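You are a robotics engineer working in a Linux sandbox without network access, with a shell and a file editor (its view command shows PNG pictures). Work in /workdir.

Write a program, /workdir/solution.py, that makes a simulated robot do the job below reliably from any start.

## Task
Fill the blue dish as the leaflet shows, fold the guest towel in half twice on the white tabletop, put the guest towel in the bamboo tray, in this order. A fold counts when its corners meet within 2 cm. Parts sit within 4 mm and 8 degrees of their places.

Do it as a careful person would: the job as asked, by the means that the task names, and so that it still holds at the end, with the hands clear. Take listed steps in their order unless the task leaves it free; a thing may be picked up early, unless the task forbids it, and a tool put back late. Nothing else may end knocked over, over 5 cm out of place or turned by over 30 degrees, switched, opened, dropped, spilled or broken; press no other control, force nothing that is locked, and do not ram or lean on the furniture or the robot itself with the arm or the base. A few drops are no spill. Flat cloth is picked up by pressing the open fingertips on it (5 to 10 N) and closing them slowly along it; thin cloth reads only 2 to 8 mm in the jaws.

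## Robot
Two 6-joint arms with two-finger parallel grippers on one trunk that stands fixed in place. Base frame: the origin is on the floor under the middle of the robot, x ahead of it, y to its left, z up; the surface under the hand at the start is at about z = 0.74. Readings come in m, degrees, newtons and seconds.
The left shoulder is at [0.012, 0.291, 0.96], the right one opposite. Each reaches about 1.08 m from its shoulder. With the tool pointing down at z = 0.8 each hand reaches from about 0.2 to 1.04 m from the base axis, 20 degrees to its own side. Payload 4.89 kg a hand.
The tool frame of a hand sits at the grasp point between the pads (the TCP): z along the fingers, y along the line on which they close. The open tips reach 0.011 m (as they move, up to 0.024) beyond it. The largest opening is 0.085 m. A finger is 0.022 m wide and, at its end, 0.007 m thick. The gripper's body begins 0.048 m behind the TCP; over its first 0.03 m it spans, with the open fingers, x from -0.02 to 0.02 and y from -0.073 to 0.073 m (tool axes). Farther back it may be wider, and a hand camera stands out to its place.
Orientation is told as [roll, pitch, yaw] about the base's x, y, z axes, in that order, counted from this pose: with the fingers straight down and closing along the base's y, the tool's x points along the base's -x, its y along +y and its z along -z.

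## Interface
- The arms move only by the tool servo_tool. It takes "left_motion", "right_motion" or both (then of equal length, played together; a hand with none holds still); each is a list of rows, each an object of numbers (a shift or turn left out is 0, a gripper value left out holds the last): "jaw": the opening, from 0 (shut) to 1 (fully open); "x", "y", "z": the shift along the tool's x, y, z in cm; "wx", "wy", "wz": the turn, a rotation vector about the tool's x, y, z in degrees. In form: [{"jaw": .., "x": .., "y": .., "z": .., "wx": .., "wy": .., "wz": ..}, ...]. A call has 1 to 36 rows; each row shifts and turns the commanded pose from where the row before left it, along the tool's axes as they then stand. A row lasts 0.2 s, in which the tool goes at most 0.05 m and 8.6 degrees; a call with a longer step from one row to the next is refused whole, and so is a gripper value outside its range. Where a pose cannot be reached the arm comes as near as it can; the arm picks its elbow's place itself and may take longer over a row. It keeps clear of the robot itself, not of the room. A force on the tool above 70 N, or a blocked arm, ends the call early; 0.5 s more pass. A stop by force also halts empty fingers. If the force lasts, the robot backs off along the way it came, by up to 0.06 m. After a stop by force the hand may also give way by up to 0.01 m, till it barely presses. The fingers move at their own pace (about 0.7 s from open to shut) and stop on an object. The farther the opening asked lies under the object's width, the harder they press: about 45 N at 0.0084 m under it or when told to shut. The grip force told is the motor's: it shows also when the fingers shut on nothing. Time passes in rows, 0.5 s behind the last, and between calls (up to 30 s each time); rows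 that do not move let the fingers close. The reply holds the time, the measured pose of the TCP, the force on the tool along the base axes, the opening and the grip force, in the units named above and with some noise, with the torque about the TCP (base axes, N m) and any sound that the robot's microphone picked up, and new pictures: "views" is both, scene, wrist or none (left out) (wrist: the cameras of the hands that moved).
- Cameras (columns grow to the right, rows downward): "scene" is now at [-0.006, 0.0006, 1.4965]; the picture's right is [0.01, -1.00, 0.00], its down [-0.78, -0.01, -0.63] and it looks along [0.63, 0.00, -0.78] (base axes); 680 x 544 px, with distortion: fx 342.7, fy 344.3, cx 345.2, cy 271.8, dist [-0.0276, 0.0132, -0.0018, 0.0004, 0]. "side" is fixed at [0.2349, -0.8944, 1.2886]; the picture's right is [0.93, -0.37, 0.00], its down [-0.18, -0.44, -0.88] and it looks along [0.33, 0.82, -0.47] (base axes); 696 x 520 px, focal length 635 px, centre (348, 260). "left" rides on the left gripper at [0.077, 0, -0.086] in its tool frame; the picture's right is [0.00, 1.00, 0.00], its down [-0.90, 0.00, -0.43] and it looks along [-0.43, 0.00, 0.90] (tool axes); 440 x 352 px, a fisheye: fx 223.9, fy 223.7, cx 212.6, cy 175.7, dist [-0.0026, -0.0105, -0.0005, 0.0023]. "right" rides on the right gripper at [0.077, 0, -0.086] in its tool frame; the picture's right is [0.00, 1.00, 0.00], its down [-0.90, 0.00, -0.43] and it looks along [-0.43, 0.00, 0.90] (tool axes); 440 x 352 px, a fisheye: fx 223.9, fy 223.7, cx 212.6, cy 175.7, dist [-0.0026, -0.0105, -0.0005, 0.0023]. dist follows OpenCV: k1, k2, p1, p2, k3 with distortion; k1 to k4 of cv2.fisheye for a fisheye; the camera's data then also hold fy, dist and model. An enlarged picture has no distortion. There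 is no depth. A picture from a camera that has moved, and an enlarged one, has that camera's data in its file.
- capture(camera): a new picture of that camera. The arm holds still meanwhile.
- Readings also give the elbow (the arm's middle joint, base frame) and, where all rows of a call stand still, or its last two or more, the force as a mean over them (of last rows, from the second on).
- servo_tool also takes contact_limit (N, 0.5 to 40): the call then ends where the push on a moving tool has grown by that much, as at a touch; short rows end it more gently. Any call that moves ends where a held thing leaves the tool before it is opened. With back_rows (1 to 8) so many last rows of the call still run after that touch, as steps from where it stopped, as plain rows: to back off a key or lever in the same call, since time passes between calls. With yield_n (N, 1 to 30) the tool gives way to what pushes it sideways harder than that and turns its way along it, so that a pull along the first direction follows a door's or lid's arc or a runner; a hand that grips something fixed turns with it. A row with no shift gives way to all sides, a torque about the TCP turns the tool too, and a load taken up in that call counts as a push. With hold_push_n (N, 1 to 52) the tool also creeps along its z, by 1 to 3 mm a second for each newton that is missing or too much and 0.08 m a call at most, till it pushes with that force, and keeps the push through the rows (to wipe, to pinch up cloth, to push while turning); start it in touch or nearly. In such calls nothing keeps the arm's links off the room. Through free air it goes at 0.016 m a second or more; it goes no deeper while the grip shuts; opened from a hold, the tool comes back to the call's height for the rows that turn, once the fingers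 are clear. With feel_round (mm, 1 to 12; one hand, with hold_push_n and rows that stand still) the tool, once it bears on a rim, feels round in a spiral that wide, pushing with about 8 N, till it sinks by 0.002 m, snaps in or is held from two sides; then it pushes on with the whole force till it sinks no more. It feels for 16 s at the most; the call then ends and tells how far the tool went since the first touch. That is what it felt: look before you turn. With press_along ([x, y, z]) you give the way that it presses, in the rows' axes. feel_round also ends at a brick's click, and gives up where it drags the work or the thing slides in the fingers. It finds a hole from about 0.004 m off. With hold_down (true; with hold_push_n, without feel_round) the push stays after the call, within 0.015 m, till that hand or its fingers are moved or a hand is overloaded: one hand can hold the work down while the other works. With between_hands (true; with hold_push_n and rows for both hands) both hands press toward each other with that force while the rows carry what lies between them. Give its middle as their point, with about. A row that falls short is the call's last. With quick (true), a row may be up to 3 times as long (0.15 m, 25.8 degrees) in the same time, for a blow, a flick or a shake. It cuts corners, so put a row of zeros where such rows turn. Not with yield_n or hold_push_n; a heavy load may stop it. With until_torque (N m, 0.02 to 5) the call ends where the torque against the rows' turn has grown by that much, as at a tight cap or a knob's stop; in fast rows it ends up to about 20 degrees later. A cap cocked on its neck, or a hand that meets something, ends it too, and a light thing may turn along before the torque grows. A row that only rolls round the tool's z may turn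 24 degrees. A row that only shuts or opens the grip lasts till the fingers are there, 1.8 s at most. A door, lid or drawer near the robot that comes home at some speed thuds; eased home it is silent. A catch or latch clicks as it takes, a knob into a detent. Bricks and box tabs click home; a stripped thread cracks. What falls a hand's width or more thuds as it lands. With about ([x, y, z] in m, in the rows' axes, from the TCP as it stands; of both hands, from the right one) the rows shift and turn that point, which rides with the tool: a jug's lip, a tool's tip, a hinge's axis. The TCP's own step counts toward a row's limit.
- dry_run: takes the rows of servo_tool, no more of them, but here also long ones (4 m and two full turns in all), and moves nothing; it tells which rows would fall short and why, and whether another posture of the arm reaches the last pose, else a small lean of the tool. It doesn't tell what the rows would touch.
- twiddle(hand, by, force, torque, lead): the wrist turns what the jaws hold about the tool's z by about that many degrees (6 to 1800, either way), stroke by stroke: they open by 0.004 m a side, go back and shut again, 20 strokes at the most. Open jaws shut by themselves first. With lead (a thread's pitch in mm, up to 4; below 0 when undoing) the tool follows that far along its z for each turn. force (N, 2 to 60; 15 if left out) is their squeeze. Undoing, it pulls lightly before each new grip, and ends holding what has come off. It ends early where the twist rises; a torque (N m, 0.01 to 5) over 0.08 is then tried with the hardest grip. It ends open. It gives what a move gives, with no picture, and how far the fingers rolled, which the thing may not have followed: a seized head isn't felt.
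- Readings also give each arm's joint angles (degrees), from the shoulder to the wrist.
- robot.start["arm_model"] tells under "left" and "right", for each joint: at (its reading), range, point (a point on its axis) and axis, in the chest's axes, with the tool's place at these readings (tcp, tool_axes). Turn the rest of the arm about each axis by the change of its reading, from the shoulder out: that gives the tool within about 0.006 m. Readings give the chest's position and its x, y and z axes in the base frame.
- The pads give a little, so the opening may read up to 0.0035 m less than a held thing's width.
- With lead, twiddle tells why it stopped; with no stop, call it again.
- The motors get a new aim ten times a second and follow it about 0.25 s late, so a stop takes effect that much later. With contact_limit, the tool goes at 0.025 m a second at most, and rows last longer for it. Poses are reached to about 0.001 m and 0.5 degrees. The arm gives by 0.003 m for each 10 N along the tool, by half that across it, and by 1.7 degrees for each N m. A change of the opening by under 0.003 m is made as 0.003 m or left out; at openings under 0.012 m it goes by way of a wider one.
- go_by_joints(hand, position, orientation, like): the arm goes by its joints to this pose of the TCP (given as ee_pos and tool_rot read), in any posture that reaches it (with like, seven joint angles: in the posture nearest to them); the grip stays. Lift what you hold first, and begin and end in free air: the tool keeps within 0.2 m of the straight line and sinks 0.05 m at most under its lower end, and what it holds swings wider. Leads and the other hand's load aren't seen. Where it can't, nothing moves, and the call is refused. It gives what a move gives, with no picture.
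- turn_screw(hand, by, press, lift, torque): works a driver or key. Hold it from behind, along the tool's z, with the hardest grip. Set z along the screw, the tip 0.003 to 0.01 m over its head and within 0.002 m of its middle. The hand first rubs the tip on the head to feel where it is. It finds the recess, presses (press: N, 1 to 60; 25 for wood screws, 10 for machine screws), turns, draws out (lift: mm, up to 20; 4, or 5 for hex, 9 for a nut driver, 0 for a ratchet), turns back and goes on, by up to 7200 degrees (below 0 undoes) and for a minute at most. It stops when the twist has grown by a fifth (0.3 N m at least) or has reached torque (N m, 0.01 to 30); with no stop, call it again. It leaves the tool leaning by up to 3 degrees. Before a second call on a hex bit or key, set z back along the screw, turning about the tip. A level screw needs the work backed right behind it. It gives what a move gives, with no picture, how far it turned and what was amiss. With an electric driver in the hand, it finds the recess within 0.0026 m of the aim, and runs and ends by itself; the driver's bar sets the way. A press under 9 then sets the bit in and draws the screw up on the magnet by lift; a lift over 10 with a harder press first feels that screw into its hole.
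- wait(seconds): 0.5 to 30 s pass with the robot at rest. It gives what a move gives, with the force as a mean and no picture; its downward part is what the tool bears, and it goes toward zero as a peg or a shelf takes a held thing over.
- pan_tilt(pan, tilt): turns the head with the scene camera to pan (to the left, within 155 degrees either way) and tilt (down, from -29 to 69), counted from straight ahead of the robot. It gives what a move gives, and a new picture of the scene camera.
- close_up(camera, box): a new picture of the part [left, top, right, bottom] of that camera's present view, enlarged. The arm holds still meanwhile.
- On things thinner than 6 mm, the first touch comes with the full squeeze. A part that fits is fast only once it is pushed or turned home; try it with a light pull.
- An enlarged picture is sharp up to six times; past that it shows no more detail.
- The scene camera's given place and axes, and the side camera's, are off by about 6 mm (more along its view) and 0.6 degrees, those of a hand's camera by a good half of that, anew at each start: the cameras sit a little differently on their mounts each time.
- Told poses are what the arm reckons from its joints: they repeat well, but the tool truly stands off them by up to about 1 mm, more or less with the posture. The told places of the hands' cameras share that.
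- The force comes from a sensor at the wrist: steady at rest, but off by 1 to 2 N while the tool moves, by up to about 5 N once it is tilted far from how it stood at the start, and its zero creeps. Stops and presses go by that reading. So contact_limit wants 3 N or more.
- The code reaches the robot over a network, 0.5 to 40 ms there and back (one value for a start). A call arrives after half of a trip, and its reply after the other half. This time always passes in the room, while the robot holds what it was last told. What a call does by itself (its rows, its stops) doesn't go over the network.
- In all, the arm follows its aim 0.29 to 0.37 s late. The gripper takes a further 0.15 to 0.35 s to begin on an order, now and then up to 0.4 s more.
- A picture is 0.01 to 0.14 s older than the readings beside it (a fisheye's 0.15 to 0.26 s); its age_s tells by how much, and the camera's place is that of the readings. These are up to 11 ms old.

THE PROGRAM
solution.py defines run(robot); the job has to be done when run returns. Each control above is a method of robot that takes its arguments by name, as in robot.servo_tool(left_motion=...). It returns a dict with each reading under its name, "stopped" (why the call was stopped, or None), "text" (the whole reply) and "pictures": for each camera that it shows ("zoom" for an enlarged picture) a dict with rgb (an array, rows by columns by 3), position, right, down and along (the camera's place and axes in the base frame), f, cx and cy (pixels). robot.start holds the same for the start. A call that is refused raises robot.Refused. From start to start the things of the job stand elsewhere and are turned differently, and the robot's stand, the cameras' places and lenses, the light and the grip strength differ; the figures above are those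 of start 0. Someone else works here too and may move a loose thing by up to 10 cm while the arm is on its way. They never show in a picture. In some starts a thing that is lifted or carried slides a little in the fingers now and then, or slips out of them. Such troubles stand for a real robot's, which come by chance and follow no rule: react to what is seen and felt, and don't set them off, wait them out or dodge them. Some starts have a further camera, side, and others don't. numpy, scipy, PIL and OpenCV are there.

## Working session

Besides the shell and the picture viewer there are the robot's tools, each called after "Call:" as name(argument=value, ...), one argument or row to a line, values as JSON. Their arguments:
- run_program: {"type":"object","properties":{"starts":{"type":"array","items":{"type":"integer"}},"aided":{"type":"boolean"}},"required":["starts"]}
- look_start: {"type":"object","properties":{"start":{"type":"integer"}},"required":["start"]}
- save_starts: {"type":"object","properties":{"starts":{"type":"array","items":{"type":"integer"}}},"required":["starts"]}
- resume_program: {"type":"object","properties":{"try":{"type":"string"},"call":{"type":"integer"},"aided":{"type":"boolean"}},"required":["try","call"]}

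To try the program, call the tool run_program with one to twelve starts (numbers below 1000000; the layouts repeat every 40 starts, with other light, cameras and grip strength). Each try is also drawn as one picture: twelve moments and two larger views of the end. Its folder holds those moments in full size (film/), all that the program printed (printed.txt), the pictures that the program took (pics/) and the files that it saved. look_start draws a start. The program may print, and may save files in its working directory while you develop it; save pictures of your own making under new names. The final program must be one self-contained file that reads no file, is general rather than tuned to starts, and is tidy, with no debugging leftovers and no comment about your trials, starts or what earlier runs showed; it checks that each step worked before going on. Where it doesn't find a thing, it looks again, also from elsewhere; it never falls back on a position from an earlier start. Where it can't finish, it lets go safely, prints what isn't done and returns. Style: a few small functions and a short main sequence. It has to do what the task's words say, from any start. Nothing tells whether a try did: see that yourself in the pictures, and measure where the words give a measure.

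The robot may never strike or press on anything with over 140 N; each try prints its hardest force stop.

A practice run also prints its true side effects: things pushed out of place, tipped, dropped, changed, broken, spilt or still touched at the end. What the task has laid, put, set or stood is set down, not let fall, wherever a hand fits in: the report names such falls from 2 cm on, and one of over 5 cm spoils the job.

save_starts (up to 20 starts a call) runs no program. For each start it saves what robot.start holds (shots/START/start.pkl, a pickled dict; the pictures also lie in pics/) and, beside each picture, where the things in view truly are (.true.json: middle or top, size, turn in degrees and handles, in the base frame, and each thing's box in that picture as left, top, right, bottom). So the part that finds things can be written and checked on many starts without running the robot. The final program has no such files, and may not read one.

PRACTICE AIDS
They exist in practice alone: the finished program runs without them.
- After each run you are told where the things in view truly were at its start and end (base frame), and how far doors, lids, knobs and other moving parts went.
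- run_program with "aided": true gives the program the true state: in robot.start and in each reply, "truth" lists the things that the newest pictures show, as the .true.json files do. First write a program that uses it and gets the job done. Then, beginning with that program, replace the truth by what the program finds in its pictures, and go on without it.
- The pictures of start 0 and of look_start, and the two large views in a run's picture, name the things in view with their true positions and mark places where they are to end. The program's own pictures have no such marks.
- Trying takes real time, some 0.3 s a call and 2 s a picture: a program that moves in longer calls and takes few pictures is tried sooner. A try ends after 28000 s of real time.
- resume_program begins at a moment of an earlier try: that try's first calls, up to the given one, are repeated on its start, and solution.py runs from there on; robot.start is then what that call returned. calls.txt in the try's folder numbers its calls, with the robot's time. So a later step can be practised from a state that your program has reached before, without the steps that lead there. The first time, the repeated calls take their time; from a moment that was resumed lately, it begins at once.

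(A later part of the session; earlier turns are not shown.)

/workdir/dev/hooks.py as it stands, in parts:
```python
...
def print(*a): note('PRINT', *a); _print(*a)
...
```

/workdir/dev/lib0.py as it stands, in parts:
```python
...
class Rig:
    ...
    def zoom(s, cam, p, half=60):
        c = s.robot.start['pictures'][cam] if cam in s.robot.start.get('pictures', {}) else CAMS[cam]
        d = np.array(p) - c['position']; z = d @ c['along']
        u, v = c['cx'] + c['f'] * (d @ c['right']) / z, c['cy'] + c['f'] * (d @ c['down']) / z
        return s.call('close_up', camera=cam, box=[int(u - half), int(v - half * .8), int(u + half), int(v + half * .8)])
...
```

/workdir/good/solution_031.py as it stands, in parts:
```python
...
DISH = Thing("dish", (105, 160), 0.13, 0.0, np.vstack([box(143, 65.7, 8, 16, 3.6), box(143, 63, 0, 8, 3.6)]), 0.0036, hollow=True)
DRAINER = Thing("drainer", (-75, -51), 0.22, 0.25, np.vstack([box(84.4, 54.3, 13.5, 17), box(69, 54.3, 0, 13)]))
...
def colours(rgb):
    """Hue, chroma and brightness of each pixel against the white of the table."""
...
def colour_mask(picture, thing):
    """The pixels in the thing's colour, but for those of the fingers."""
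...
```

```bash
cd /workdir && sed -n 318,565p solution.py; cat tmp/meas.py
```

```text
        try:
            return getattr(self.robot, control)(**arguments)
        except self.robot.Refused as refusal:
            raise Failed(f"{control} was refused: {refusal}") from None

    def servo(self, rows, **options):
        """Play the rows of each hand; a stop that was not asked for is a failure."""
        for first in range(0, len(next(iter(rows.values()))), 36):
            reply = self.call("servo_tool", **{hand + "_motion": rows[hand][first:first + 36] for hand in rows}, **options)
            self.readings.update(reply)
            if reply["stopped"] and "contact_limit" not in options:
                raise Failed(reply["stopped"])

    def follow(self, paths, **options):
        self.servo({hand: rows_along([self.pose(hand), *path]) + [{}] for hand, path in paths.items()}, **options)

    def move(self, goals, step=0.04, **options):
        """Take the hands straight to their goals, step metres a row at most."""
        ways = np.array([goal - self.pose(hand) for hand, goal in goals.items()])
        rows = int(max(np.linalg.norm(ways[:, :3], axis=1).max() / step, np.linalg.norm(ways[:, 3:], axis=1).max() / 7.5)) + 1
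        self.follow({hand: np.linspace(self.pose(hand), goal, rows + 1)[1:] for hand, goal in goals.items()}, **options)

    def shift(self, hands, shift, step=0.02, **options):
        self.move({hand: shifted(self.pose(hand), shift) for hand in hands}, step, **options)

    def feel_down(self, hand, depth):
        """Sink gently by depth or until something is touched, and ease off again."""
        count = min(int(depth / 0.0015) + 1, 35)
        path = [shifted(self.pose(hand), -UP * sunk) for sunk in [*np.linspace(0, depth, count + 1), depth - 0.001]]
        self.servo({hand: rows_along(path)}, contact_limit=4, back_rows=1)

    def grip(self, hands, opening, rows=1):
        self.servo({hand: [{"jaw": float(width / OPEN)} for width in np.linspace(self.opening(hand), opening, rows + 1)[1:].clip(0, OPEN)]
                    + [{}] for hand in hands})

    def rise(self, hands, height):
        for hand in hands:
            if self.tips(hand)[2] < TABLE + height - 0.005:
                self.shift([hand], UP * (TABLE + height - self.tips(hand)[2]))

    def park(self, hands=HANDS):
        self.rise(hands, 0.12)
        self.move({hand: np.array(PARKED[hand], float) for hand in hands})

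    def let_go(self, hands):
        """Set down whatever the hands may hold, open them and lift them clear."""
        for hand in hands:
            if self.readings[hand + "_gripper_force"] > 5 and self.opening(hand) > 0.002:
                self.feel_down(hand, max(self.tips(hand)[2] - TABLE - 0.02, 0.001))
        for hand in hands:
            self.grip([hand], self.opening(hand) + 0.014)
            self.rise([hand], 0.11)
        self.grip(hands, OPEN)

    def look(self, camera, centre, radius):
        """An enlarged picture of a round patch of the table."""
        lens = self.robot.start["pictures"][camera]
        rim = centre + np.array([direction(yaw) for yaw in range(0, 360, 15)]) * radius
        if camera in HANDS:
            then, now = hand_pose(self.robot.start, camera), self.pose(camera)
            rim = (rim - now[:3]) @ tool_axes(now) @ tool_axes(then).T + then[:3]
        x, y, z = np.array([lens["right"], lens["down"], lens["along"]]) @ (rim - lens["position"]).T
        spread = np.arctan2(np.hypot(x, y), z) / np.hypot(x, y) if camera in HANDS else 1 / np.maximum(z, 0.01)
        pixels = (np.array([x, y]).T * spread[:, None] * lens["f"] + [lens["cx"], lens["cy"]]).clip(0, lens["rgb"].shape[1::-1])
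        reply = self.call("close_up", camera=camera, box=[int(edge) for edge in (*pixels.min(0), *pixels.max(0))])
        fingers = self.fingers(camera) if camera in HANDS else []
        return corrected(dict(reply["pictures"]["zoom"], fingers=fingers), self.mount_errors[camera])


@contextmanager
def second_chance(rig, hands):
    """If what is tried goes wrong, let go and carry on, so that it can be tried anew."""
    try:
        yield
    except Failed as trouble:
        print("Trying again:", trouble)
        rig.let_go(hands)


# ---------------------------------------------------------------- finding things

def in_row(pose, tray):
    """Whether a pose lies in one row with the tray, as the things of the job do. The leaflet's pictures stand behind."""
    return abs(pose.x - tray.x) < 0.25 and -1.03 < pose.y - tray.y < 0.25


def overviews(rig, tray=None):
    """Pictures of the table: from the head with the arms out of the way, then from each hand held high."""
    rig.park()
    yield rig.look("scene", at((tray.x + 0.1, tray.y - 0.4), 0), 0.66) if tray else rig.look("scene", at((0.8, 0), 0), 0.9)
    for hand, y in (("right", -0.25), ("right", -0.45), ("left", 0.1), ("left", 0.4)):
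        rig.move({hand: aim(hand, at((0.7, y), 0.34), 0, OPEN)})
        picture = rig.look(hand, at((0.7, y), 0), 0.35)
        rig.park([hand])
        yield picture


def survey(rig, thing, tray=None):
    """The thing's rough pose: from the first view that shows it well, else from the one that shows it best."""
    found = []
    for picture in overviews(rig, tray):
        found += [seen for seen in sightings(picture, thing) if (in_row(seen.pose, tray) if tray else seen.pose.x > 0.3)]
        if any(seen.match > 0.55 for seen in found):
            break
    if not any(seen.match > 0.3 for seen in found):
        raise Failed(f"the {thing.name} is not to be seen")
    return max(found, key=lambda seen: seen.match).pose


def hover(rig, hand, thing, pose, yaw):
    """Hold the open hand over the thing and take a picture of it."""
    length = size(thing)[0]
    rig.move({hand: aim(hand, at(pose, max(0.11, 0.75 * length)), yaw, OPEN)})
    return rig.look(hand, at(pose, pose.lift + 0.01), length / 2 + max(0.04, 0.22 * length))


def best_sighting(picture, thing, guess, tray, lifts=()):
    """The likeliest sighting of the thing: upright or, if that fits badly, toppled."""
    found = sightings(picture, thing, guess, lifts)[:1]
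    if not found or found[0].match < 0.7:
        for toppled in TOPPLED:
            if toppled.name == thing.name:
                found += sightings(picture, toppled, guess._replace(lift=0.0))[:1]
    found = [seen for seen in found if seen.match > 0.3 and in_row(seen.pose, tray)]
    return max(found, key=lambda seen: seen.match + 0.1 * (seen.thing is thing) - 2 * distance(seen.pose, guess), default=None)


def locate(rig, hand, thing, guess, tray, lifts=()):
    """The thing as seen from close above; it is sought anew if it is not near the guess."""
    for attempt in range(6):
        seen = best_sighting(hover(rig, hand, thing, guess, half_turn(guess.yaw)), thing, guess, tray, lifts)
        if seen and distance(seen.pose, guess) < 0.012 and (seen.match > 0.5 or attempt > 3):
            return seen
        guess = seen.pose if seen and attempt != 2 else survey(rig, thing, tray)
    raise Failed(f"the {thing.name} cannot be made out")


def calibrate(rig, hand, thing, guess, tray):
    """Learn how the hand's camera sits on its mount by viewing a thing from three sides; returns the thing's pose."""
    for tolerance in (1.2, 1.2, 2.5):
        views = []
        for yaw in (0, -80, 80):
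            seen = best_sighting(hover(rig, hand, thing, guess, yaw), thing, guess, tray)
            if seen:
                views.append(seen)
                guess = seen.pose
        if len(views) < 3:
            guess = survey(rig, thing, tray)
            continue
        error, rest = mount_error(views)
        if rest < tolerance:
            rig.mount_errors[hand] = error
            return locate(rig, hand, thing, guess, tray).pose
    raise Failed(f"the views of the {thing.name} do not agree")


def free_spot(rig, hand, seen, dish, tray):
    """The nearest of the places round a sighted thing that have the most room for it and for the fingers."""
    centre = at(seen.pose, 0)
    rig.move({hand: aim(hand, centre + UP * 0.25, 0, OPEN)})
    taken = clutter(rig.look(hand, centre, 0.22), seen, dish)
    spots = [centre + direction(yaw) * radius for radius in np.arange(0, 0.16, 0.01) for yaw in range(0, 360, 18)]
    return min(spots, key=lambda spot: (abs(spot[0] - tray.x) > 0.16, max((distance(taken.T, spot) < 0.062).sum(), 2)))


# ---------------------------------------------------------------- the dish

# In the leaflet's order: where each part sits along the dish and over the table, and how deep the fingers take it.
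Part = namedtuple("Part", "thing along lift depth")
PARTS = (Part(DRAINER, -0.0234, 0.005, 0.0085), Part(SOAP, -0.0234, 0.022, 0.016), Part(BRUSH, 0.0484, 0.005, 0.013))
CARRY_LIFT = 0.048


def seat(part, dish):
    return Pose(*placed([part.along, 0, 0], dish)[:2], dish.yaw, part.lift)


def is_seated(part, pose, dish):
    goal = seat(part, dish)
    return distance(pose, goal) < 0.003 and abs(pose.lift - goal.lift) < 0.006 and abs(half_turn(pose.yaw - goal.yaw)) < 6


def is_on_dish(pose, dish):
    return (offsets(at(pose, 0), dish) < [0.068, 0.025]).all()


def is_hemmed_in(seen, dish):
    """Whether something is in the way where the fingers have to go down."""
    along, across = offsets(clutter(seen.picture, seen, dish), seen.pose).T
    return ((along < 0.013) & (np.abs(across - size(seen.thing)[1] / 2 - 0.008) < 0.007)).sum() > 12


def holding(part, pose, lean=0):
    """The right hand's pose when it holds the part in that pose, the fingers leaning along it."""
    _, width, height = size(part.thing)
    yaw = half_turn(pose.yaw)
    return aim("right", at(pose, pose.lift + height - part.depth), yaw, width, direction(yaw) * lean)


def pick(rig, part, pose, lean=0):
    """Take the part across its width and lift it just clear of the other things."""
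    _, width, height = size(part.thing)
    rig.grip(["right"], width + 0.012)
    rig.move({"right": shifted(holding(part, pose, lean), UP * 0.045)})
    rig.feel_down("right", 0.046)
    if rig.tips("right")[2] > TABLE + pose.lift + height + 0.003:
        raise Failed(f"the fingers do not get down beside the {part.thing.name}")
    rig.grip(["right"], width - 0.010, rows=4)
    if abs(rig.opening("right") - width) > 0.004:
        raise Failed(f"the {part.thing.name} is not in the fingers")
    rig.shift(["right"], UP * max(CARRY_LIFT - pose.lift, 0.012), 0.012)


def leave(rig):
    rig.grip(["right"], rig.opening("right") + 0.010, rows=3)
    rig.shift(["right"], UP * 0.04, 0.01)
    rig.grip(["right"], OPEN)


def put_aside(rig, part, seen, dish, tray, roll):
    """Put a part that lies badly on a free spot, where it settles; with roll, turn it over by a quarter on the way."""
    spot = free_spot(rig, "right", seen, dish, tray)
    pick(rig, part._replace(thing=seen.thing), seen.pose, 25 * roll)
    over_spot, yaw = at(spot, rig.tips("right")[2] - TABLE), -75 if roll else rig.pose("right")[3]
    rig.move({"right": aim("right", over_spot, yaw, rig.opening("right"), direction(yaw) * -55 * roll)}, 0.025)
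    rig.feel_down("right", rig.tips("right")[2] - TABLE)
    leave(rig)


def draw_aside(rig, seen, dish, tray):
    """Draw a part to a free spot with the shut fingertips on its top."""
    way = free_spot(rig, "right", seen, dish, tray) - at(seen.pose, 0)
    rig.grip(["right"], 0)
    rig.move({"right": aim("right", at(seen.pose, 0.07), half_turn(seen.pose.yaw), 0)})
    rig.feel_down("right", 0.06)
    rig.follow({"right": [shifted(rig.pose("right"), way * share) for share in np.linspace(-0.2, 1, 30).clip(0)]}, hold_push_n=5)
    leave(rig)


def slide_in_hand(rig, picture, part):
    """How far the part is seen to have slid in the fingers from where they took it."""
    _, width, height = size(part.thing)
    if abs(rig.opening("right") - width) > 0.004:
        raise Failed(f"the {part.thing.name} has slipped out")
    tips, yaw = rig.tips("right"), rig.pose("right")[3]
    meant = Pose(*tips[:2], yaw, tips[2] - TABLE + part.depth - height)
    for pose, match, *_ in sightings(picture, part.thing, meant, [meant.lift]):
        along, sunk = (at(pose, 0) - tips) @ direction(yaw), meant.lift - pose.lift
import numpy as np,sys,itertools
for line in sys.stdin:
    v=line.split(); s=v[0]; v=np.array(v[1:],float); d=v[:3]; u=np.array([np.cos(np.radians(d[2])),np.sin(np.radians(d[2]))])
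    e=[np.linalg.norm(v[3+3*k:5+3*k]-d[:2]-u*a) for k,a in enumerate((-23.4,-23.4,48.4))]; y=[abs((v[5+3*k]-d[2]+90)%180-90) for k in range(3)]
    C=v[12:].reshape(4,3); P=list(itertools.combinations(C,2))
    print(s,'parts mm',np.round(e,1),'deg',max(y),'| corners from above %.1f, with height %.1f'%(max(np.linalg.norm((a-b)[:2]) for a,b in P),max(np.linalg.norm(a-b) for a,b in P)))
```

View /workdir/runs/032_start30/film.png

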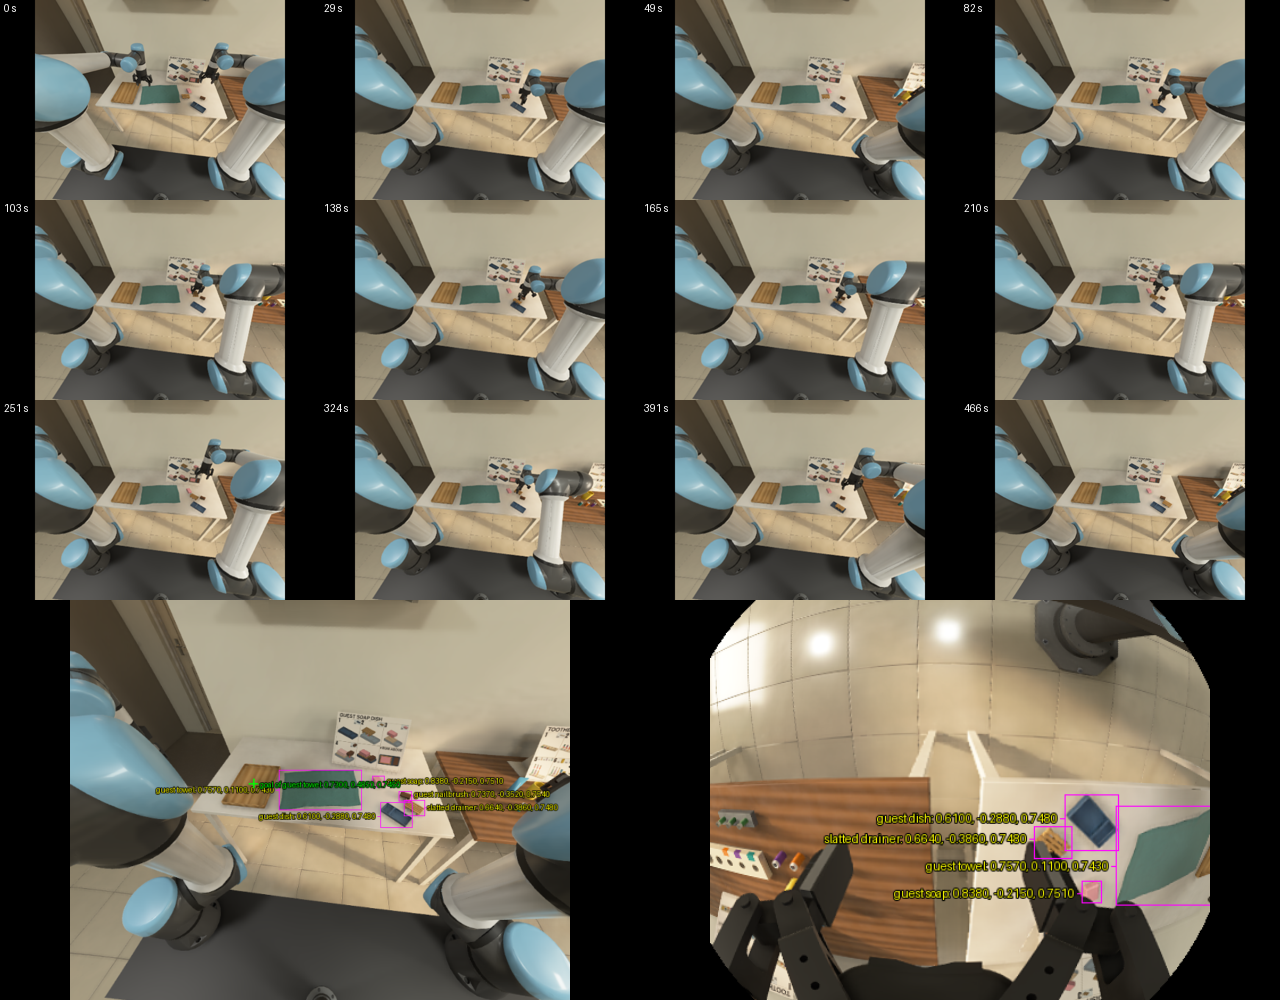

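```bash
cd /workdir && cat runs/032_start30/printed.txt; cut -c1-260 runs/032_start30/calls.txt | head -120; ls runs/032_start30 runs/032_start30/pics | head -100
```

```text
Trying again: stopped in row 14 (right hand): the held thing left the tool; the commanded pose is now the measured one
Trying again: stopped in row 6 (right hand): the held thing left the tool; the commanded pose is now the measured one
Trying again: stopped in row 5 (right hand): the held thing left the tool; the commanded pose is now the measured one
Stopped: the drainer is not in its place. Not done: fill the dish, fold the towel twice, put the towel in the tray.
1 3.1 s servo_tool
2 3.1 s close_up
3 4.3 s servo_tool
4 4.3 s close_up
5 8.1 s servo_tool
6 8.2 s close_up
7 11.5 s servo_tool
8 11.6 s close_up
9 16.9 s servo_tool
10 17.0 s close_up
11 20.3 s servo_tool
12 20.4 s close_up
13 23.6 s servo_tool
14 23.6 s close_up
15 29.0 s servo_tool
16 29.0 s close_up
17 32.4 s servo_tool
18 32.4 s close_up
19 35.7 s servo_tool
20 35.7 s close_up
21 41.1 s servo_tool
22 41.1 s close_up
23 43.0 s servo_tool
24 43.1 s close_up
25 44.3 s servo_tool
26 44.4 s close_up
27 45.4 s servo_tool
28 48.7 s servo_tool
29 48.7 s close_up
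30 52.4 s servo_tool
31 52.4 s close_up
32 57.0 s servo_tool
33 57.0 s close_up
34 58.4 s servo_tool
35 58.4 s close_up
36 60.3 s servo_tool
37 61.6 s servo_tool
38 68.6 s servo_tool
39 70.8 s servo_tool
40 72.5 s servo_tool
41 75.7 s servo_tool
42 77.2 s servo_tool
43 78.6 s servo_tool
44 80.2 s servo_tool
45 82.1 s servo_tool
46 82.1 s close_up
47 84.2 s servo_tool
48 84.2 s close_up
49 86.7 s servo_tool
50 86.7 s close_up
51 88.2 s servo_tool
52 90.0 s servo_tool
53 97.1 s servo_tool
54 99.5 s servo_tool
55 101.0 s servo_tool
56 102.8 s servo_tool
57 109.9 s servo_tool
58 112.1 s servo_tool
59 114.0 s servo_tool
60 115.4 s servo_tool
61 117.4 s servo_tool
62 117.5 s close_up
63 119.7 s servo_tool
64 119.8 s close_up
65 121.7 s servo_tool
66 122.9 s servo_tool
67 129.9 s servo_tool
68 131.8 s servo_tool
69 133.4 s servo_tool
70 135.0 s servo_tool
71 136.4 s servo_tool
72 137.9 s servo_tool
73 139.5 s servo_tool
74 140.8 s servo_tool
75 140.8 s close_up
76 142.2 s servo_tool
77 142.3 s close_up
78 143.7 s servo_tool
79 143.7 s close_up
80 145.3 s servo_tool
81 145.3 s close_up
82 148.4 s servo_tool
83 148.4 s close_up
84 150.9 s servo_tool
85 150.9 s close_up
86 154.5 s servo_tool
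87 154.5 s close_up
88 156.6 s servo_tool
89 158.7 s servo_tool
90 165.4 s servo_tool
91 172.3 s servo_tool
92 174.5 s servo_tool
93 176.4 s servo_tool
94 178.2 s servo_tool
95 179.8 s servo_tool
96 179.9 s close_up
97 181.8 s servo_tool
98 181.8 s close_up
99 184.0 s servo_tool
100 184.1 s close_up
101 187.0 s servo_tool
102 187.0 s close_up
103 188.9 s servo_tool
104 191.4 s servo_tool
105 199.4 s servo_tool
106 206.3 s servo_tool
107 208.6 s servo_tool
108 210.4 s servo_tool
109 212.4 s servo_tool
110 214.1 s servo_tool
111 214.1 s close_up
112 216.0 s servo_tool
113 216.1 s close_up
114 219.1 s servo_tool
115 219.2 s close_up
116 221.2 s servo_tool
117 223.7 s servo_tool
118 231.7 s servo_tool
119 238.5 s servo_tool
120 240.8 s servo_tool
runs/032_start30:
calls.txt
film
film.png
pics
printed.txt
solution.py

runs/032_start30/pics:
000_left.json
000_left.png
000_right.json
000_right.png
000_scene.json
000_scene.png
000_side.json
000_side.png
002_zoom.json
002_zoom.png
004_zoom.json
004_zoom.png
007_zoom.json
007_zoom.png
009_zoom.json
009_zoom.png
012_zoom.json
012_zoom.png
014_zoom.json
014_zoom.png
017_zoom.json
017_zoom.png
020_zoom.json
020_zoom.png
022_zoom.json
022_zoom.png
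025_zoom.json
025_zoom.png
028_zoom.json
028_zoom.png
030_zoom.json
030_zoom.png
032_zoom.json
032_zoom.png
036_zoom.json
036_zoom.png
038_zoom.json
038_zoom.png
041_zoom.json
041_zoom.png
043_zoom.json
043_zoom.png
057_zoom.json
057_zoom.png
059_zoom.json
059_zoom.png
061_zoom.json
061_zoom.png
078_zoom.json
078_zoom.png
080_zoom.json
080_zoom.png
093_zoom.json
093_zoom.png
095_zoom.json
095_zoom.png
097_zoom.json
097_zoom.png
100_zoom.json
100_zoom.png
102_zoom.json
102_zoom.png
104_zoom.json
104_zoom.png
107_zoom.json
107_zoom.png
118_zoom.json
118_zoom.png
120_zoom.json
120_zoom.png
123_zoom.json
123_zoom.png
125_zoom.json
125_zoom.png
136_zoom.json
136_zoom.png
138_zoom.json
138_zoom.png
140_zoom.json
140_zoom.png
151_zoom.json
151_zoom.png
153_zoom.json
153_zoom.png
156_zoom.json
156_zoom.png
166_zoom.json
166_zoom.png
168_zoom.json
168_zoom.png
170_zoom.json
```

```bash
cd /workdir && python3 - <<'E'
import glob,cv2,numpy as np,json
fs=sorted(glob.glob('runs/032_start30/pics/*zoom.png'))
print(len(fs))
for part,(a,b) in enumerate(((0,30),(30,70))):
    ims=[]
    for f in fs[a:b]:
        im=cv2.imread(f); h,w=im.shape[:2]; s=300/max(h,w); im=cv2.resize(im,(int(w*s),int(h*s)))
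        c=np.zeros((300,300,3),np.uint8); c[:im.shape[0],:im.shape[1]]=im
        cv2.putText(c,f.split('/')[-1][:3],(3,18),0,0.6,(0,0,255),2); ims.append(c)
    while len(ims)%6: ims.append(np.zeros((300,300,3),np.uint8))
    cv2.imwrite(f'tmp/m{part}.png',np.vstack([np.hstack(ims[i:i+6]) for i in range(0,len(ims),6)]))
E
cat runs/032_start30/pics/057_zoom.json; ls tmp dev src; cat tmp/build.sh
```

```text
57
{"position": [0.5629, -0.3488, 0.9467], "right": [-0.7883, 0.6153, 0.0002], "down": [0.5555, 0.7116, 0.4301], "along": [0.2646, 0.3391, -0.9028], "f": 347.2, "cx": 220.1, "cy": 294.1, "age_s": 0.198}dev:
e1.py
e2.py
e3.py
e4.py
e5.py
e6.py
hooks.py
lib0.py
m_brush.py
m_dish.py
m_drop.py
m_pat.py
m_towel.py
vis0.py

src:
a_head.py
b_vision.py
c_rig.py
d_find.py
e_dish.py
f_towel.py
g_main.py

tmp:
a.png
after.py
b.png
b_vision_old.py
b_vision_prev.py
bdrop.sh
build.sh
dishres.py
dr.sh
f_towel_dev.py
m0.png
m1.png
meas.py
mk.py
mk2.py
mont.py
pe.py
pics.py
prev.py
sp.py
src_024b
src_before_recovery
src_final1
t1.py
t10.py
t11.py
t12.py
t2.py
t3.py
t3b.py
t4.py
t5.py
t6.py
t7.py
t8.py
t9.py
tl.sh
tv.py
cd /workdir; cat src/*.py "$@" dev/hooks.py > solution.py; python3 -c "exec(open('/workdir/solution.py').read())"
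```

View /workdir/tmp/m0.png

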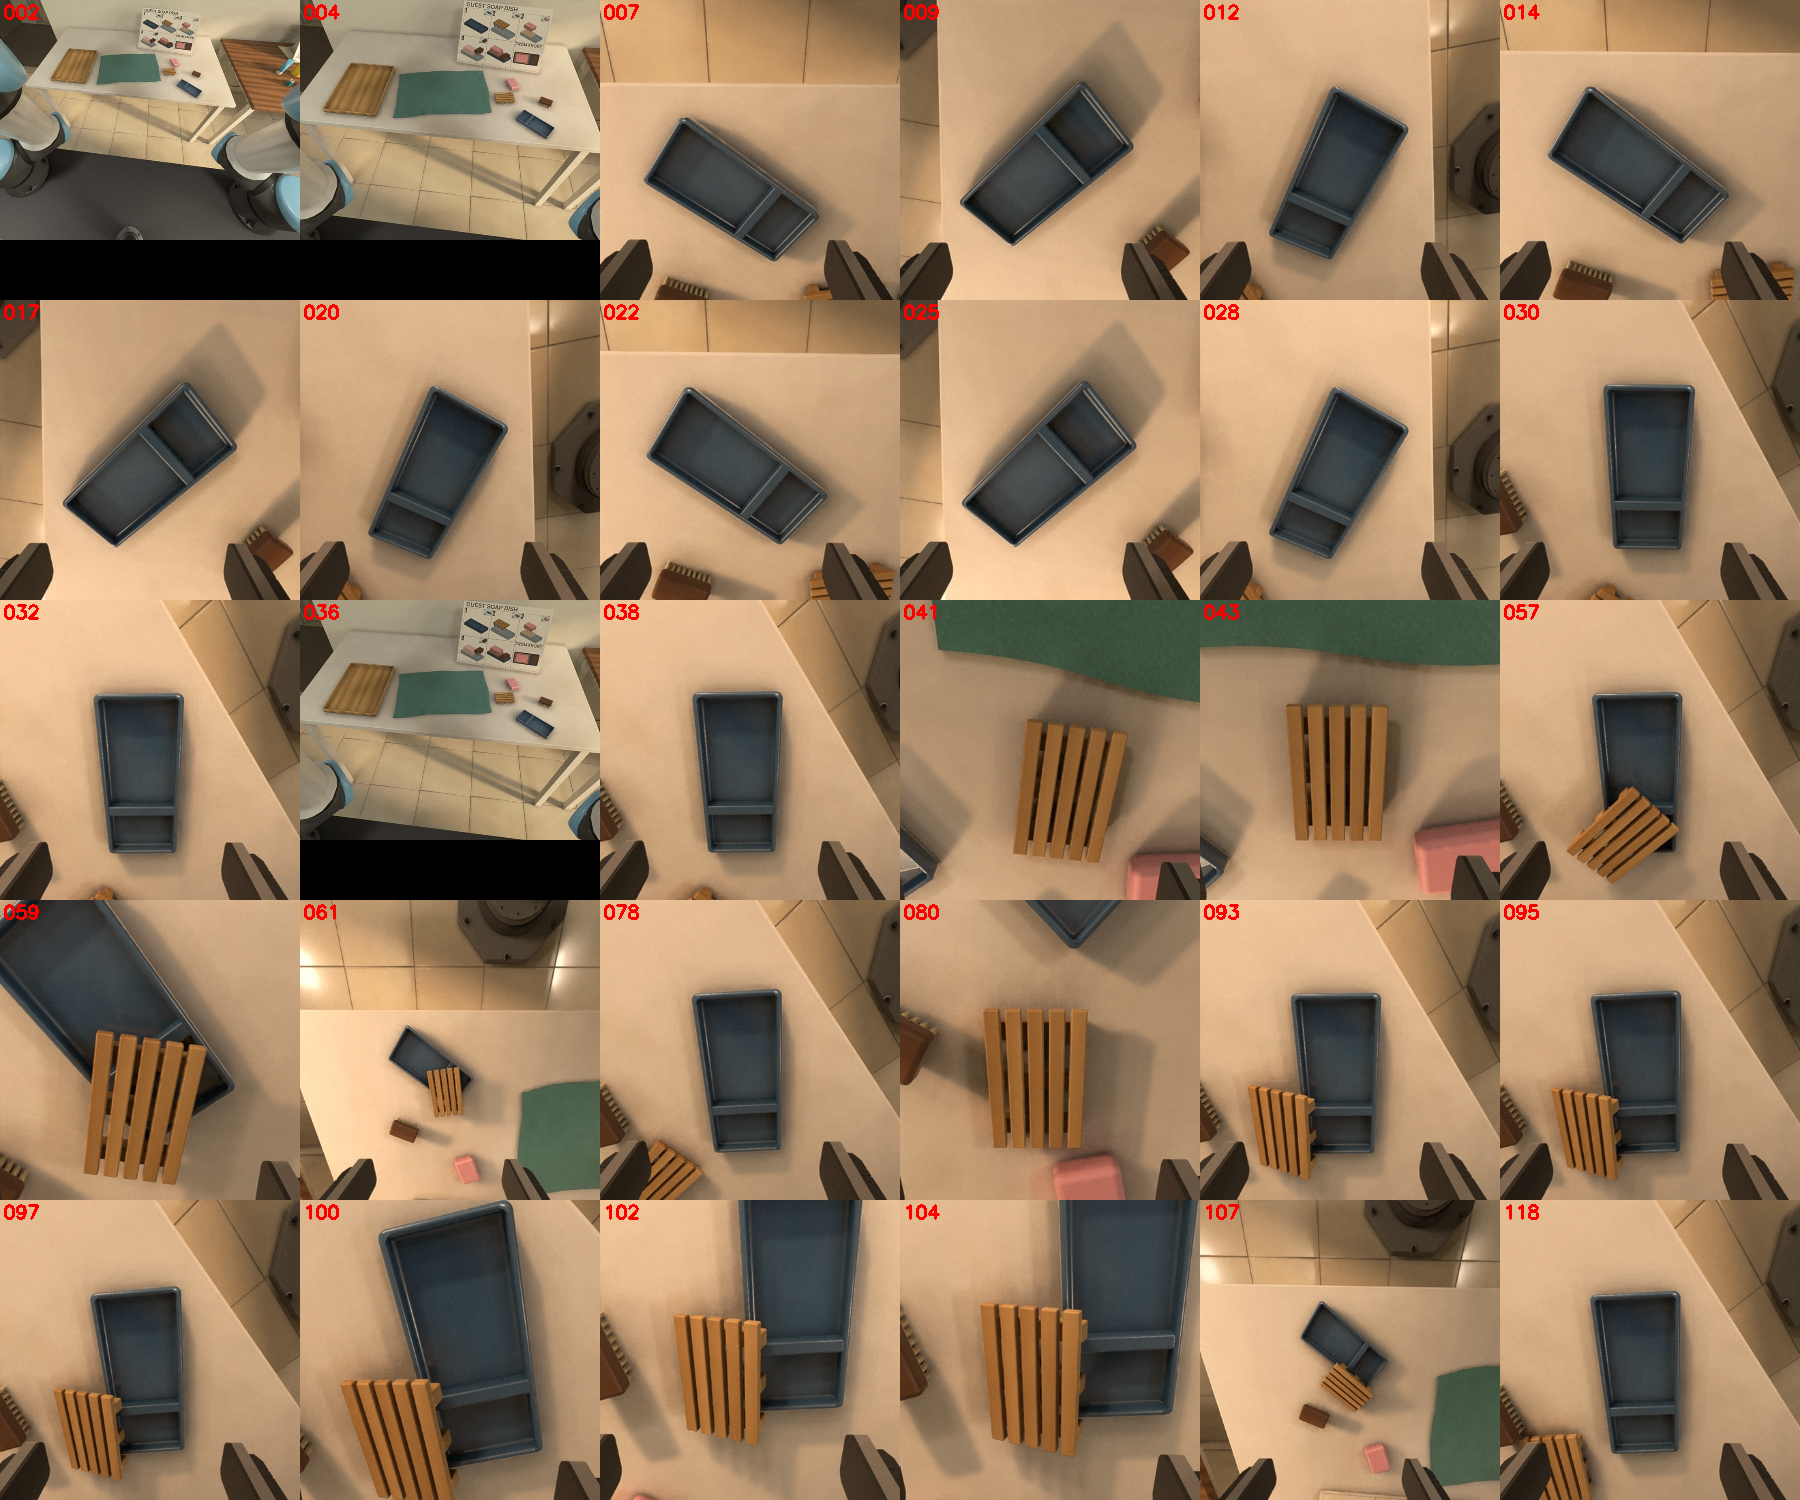

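View /workdir/tmp/m1.png

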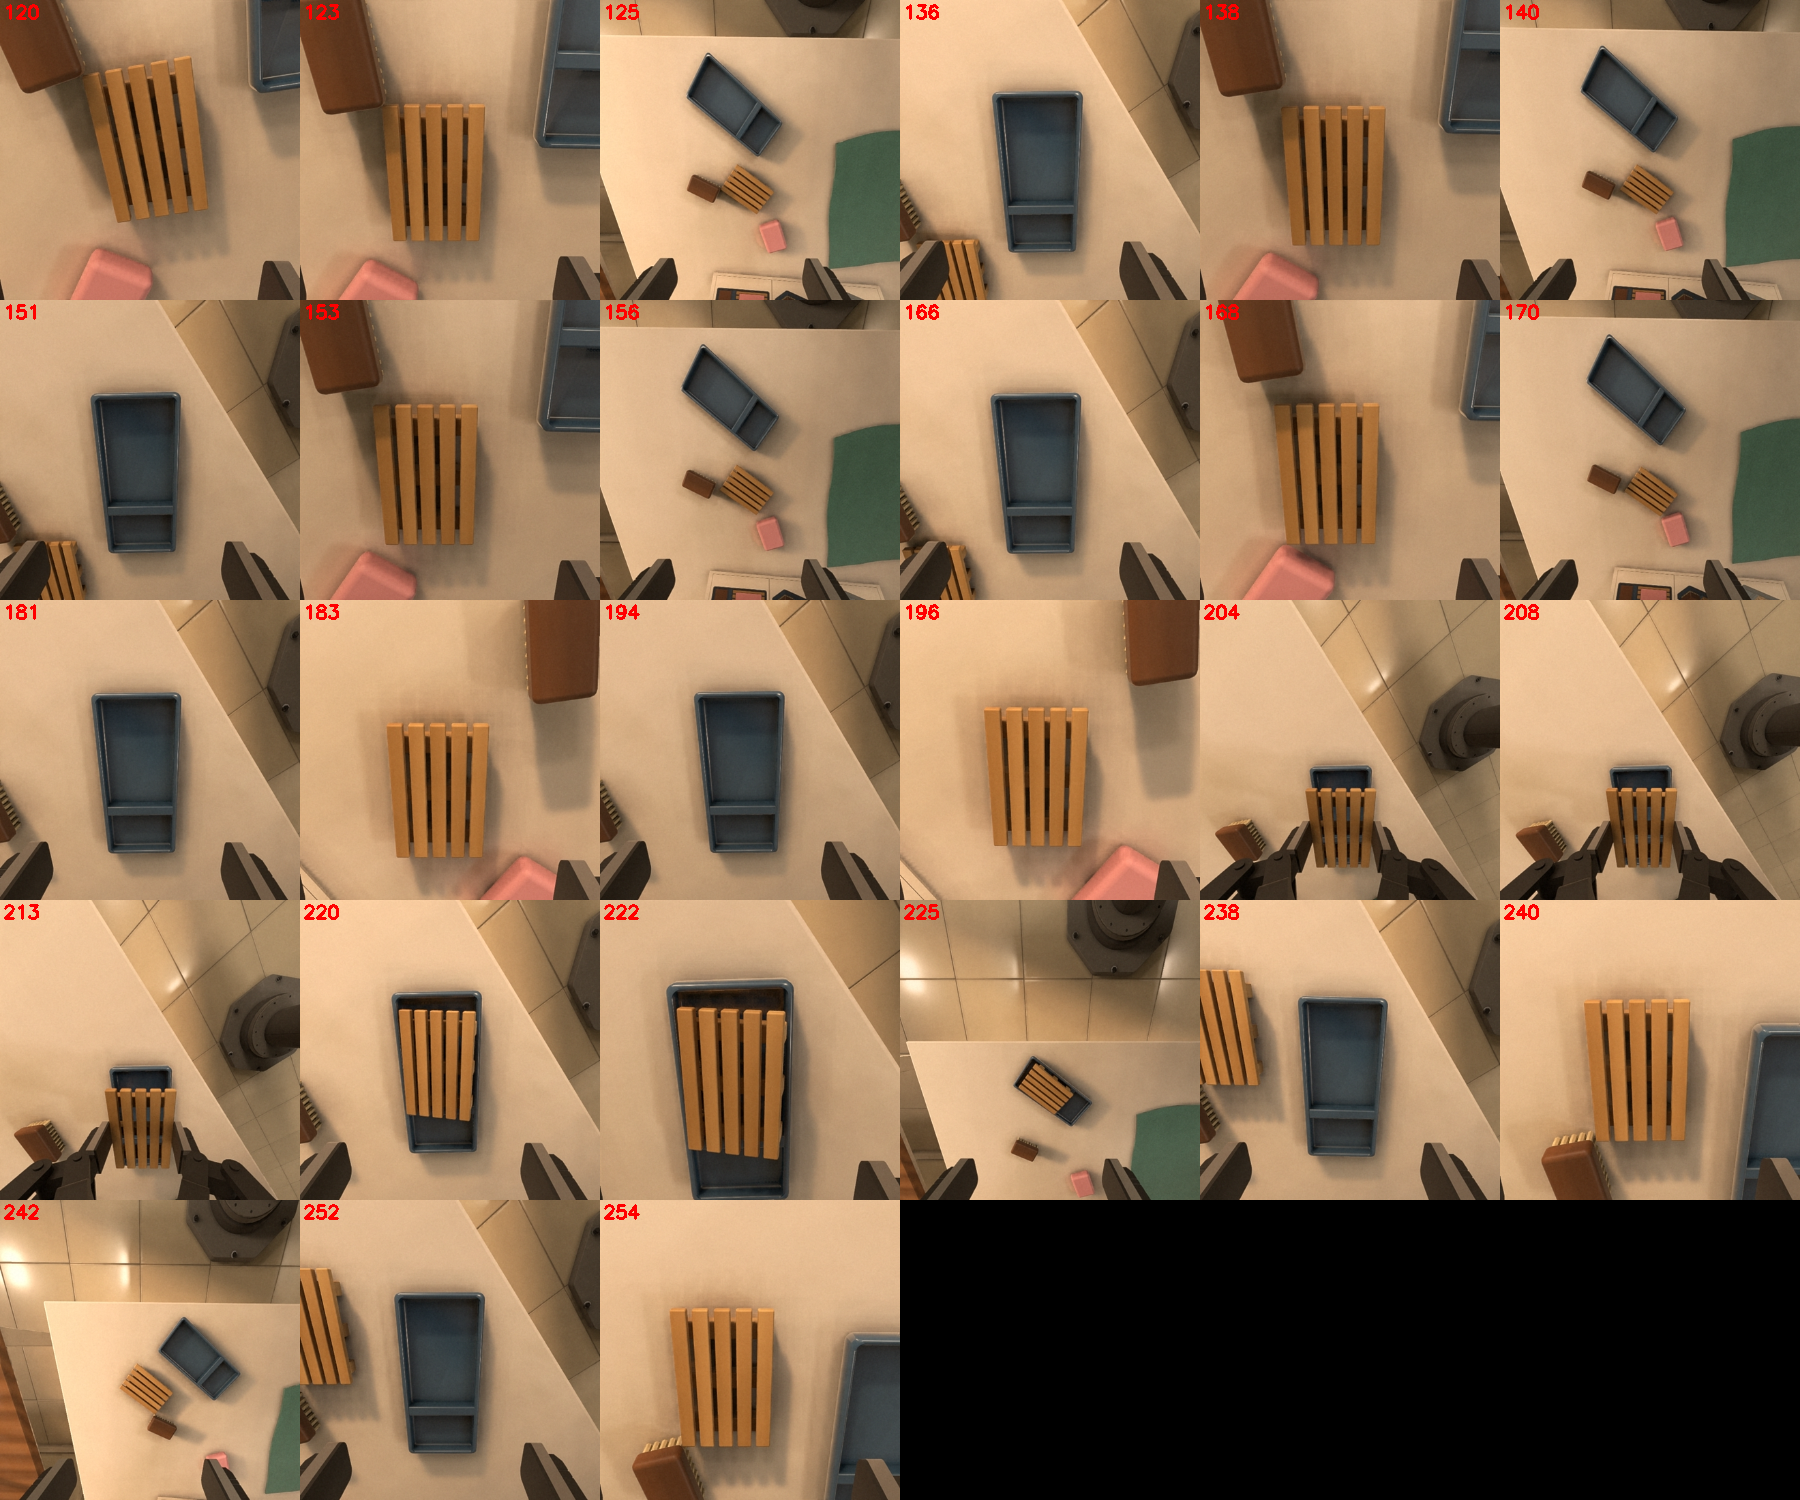

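```bash
cd /workdir && cat > tmp/lib.py <<'E'
import glob,cv2,numpy as np,json
def load(f):
    d=json.load(open(f.replace('.png','.json')))
    p={k:(np.array(v) if isinstance(v,list) else v) for k,v in d.items()}
    p['rgb']=cv2.imread(f)[...,::-1].copy(); p['fingers']=[]
    return p
def mont(ims,path,n=4,S=440):
    out=[]
    for name,im in ims:
        h,w=im.shape[:2]; s=S/max(h,w); im=cv2.resize(np.ascontiguousarray(im),(int(w*s),int(h*s)))
        c=np.zeros((S,S,3),np.uint8); c[:im.shape[0],:im.shape[1]]=im[...,::-1]
        cv2.putText(c,name,(3,18),0,0.6,(0,0,255),2); out.append(c)
    while len(out)%n: out.append(np.zeros((S,S,3),np.uint8))
    cv2.imwrite(path,np.vstack([np.hstack(out[i:i+n]) for i in range(0,len(out),n)]))
E
python3 - <<'E'
exec(open('/workdir/good/solution_031.py').read()); exec(open('/workdir/tmp/lib.py').read())
ims=[]
for n in ('007','009','012','030','123','138','204','240'):
    p=load(f'/workdir/runs/032_start30/pics/{n}_zoom.png')
    hue,ch,br=colours(p['rgb'])
    v=p['rgb'].copy(); v[ch>0.22]=(v[ch>0.22]*0.5+[127,0,127]).astype(np.uint8)
    m=colour_mask(p,DISH)>0; v[m]=(0,255,255)
    m=colour_mask(p,DRAINER)>0; v[m]=(255,255,0)
    ims+=[(n,p['rgb']),(n,v)]
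    logs = np.log(cv2.GaussianBlur(p['rgb'].astype(np.float32), (0, 0), 1.2) + 4)
    rel=logs[..., [0, 2]] - logs[..., [1]]
    pale = (np.abs(rel - [0.04, -0.08]) < [0.13, 0.17]).all(-1)
    print(n,pale.mean(),np.median(rel.reshape(-1,2),0), np.median(rel[pale],0))
mont(ims,'/workdir/tmp/m0.png')
E
```

```text
007 0.14367252066115702 [ 0.20111752 -0.26128387] [-0.01447535 -0.02426386]
009 0.16175619834710744 [ 0.19573021 -0.25449586] [-0.00106359 -0.03075171]
012 0.0777737603305785 [ 0.19694424 -0.25665426] [-0.01911354 -0.01498175]
030 0.08510330578512397 [ 0.19647217 -0.2532761 ] [-0.01053882 -0.02262592]
123 0.10201446280991736 [ 0.21860862 -0.27510047] [-0.00478363 -0.02048707]
138 0.08702479338842975 [ 0.21935225 -0.2765026 ] [ 0.00684786 -0.03108716]
204 0.03035123966942149 [ 0.198771  -0.2907734] [ 0.14536452 -0.1926117 ]
240 0.06917871900826446 [ 0.20569563 -0.26673317] [-0.03863144  0.00141788]
```

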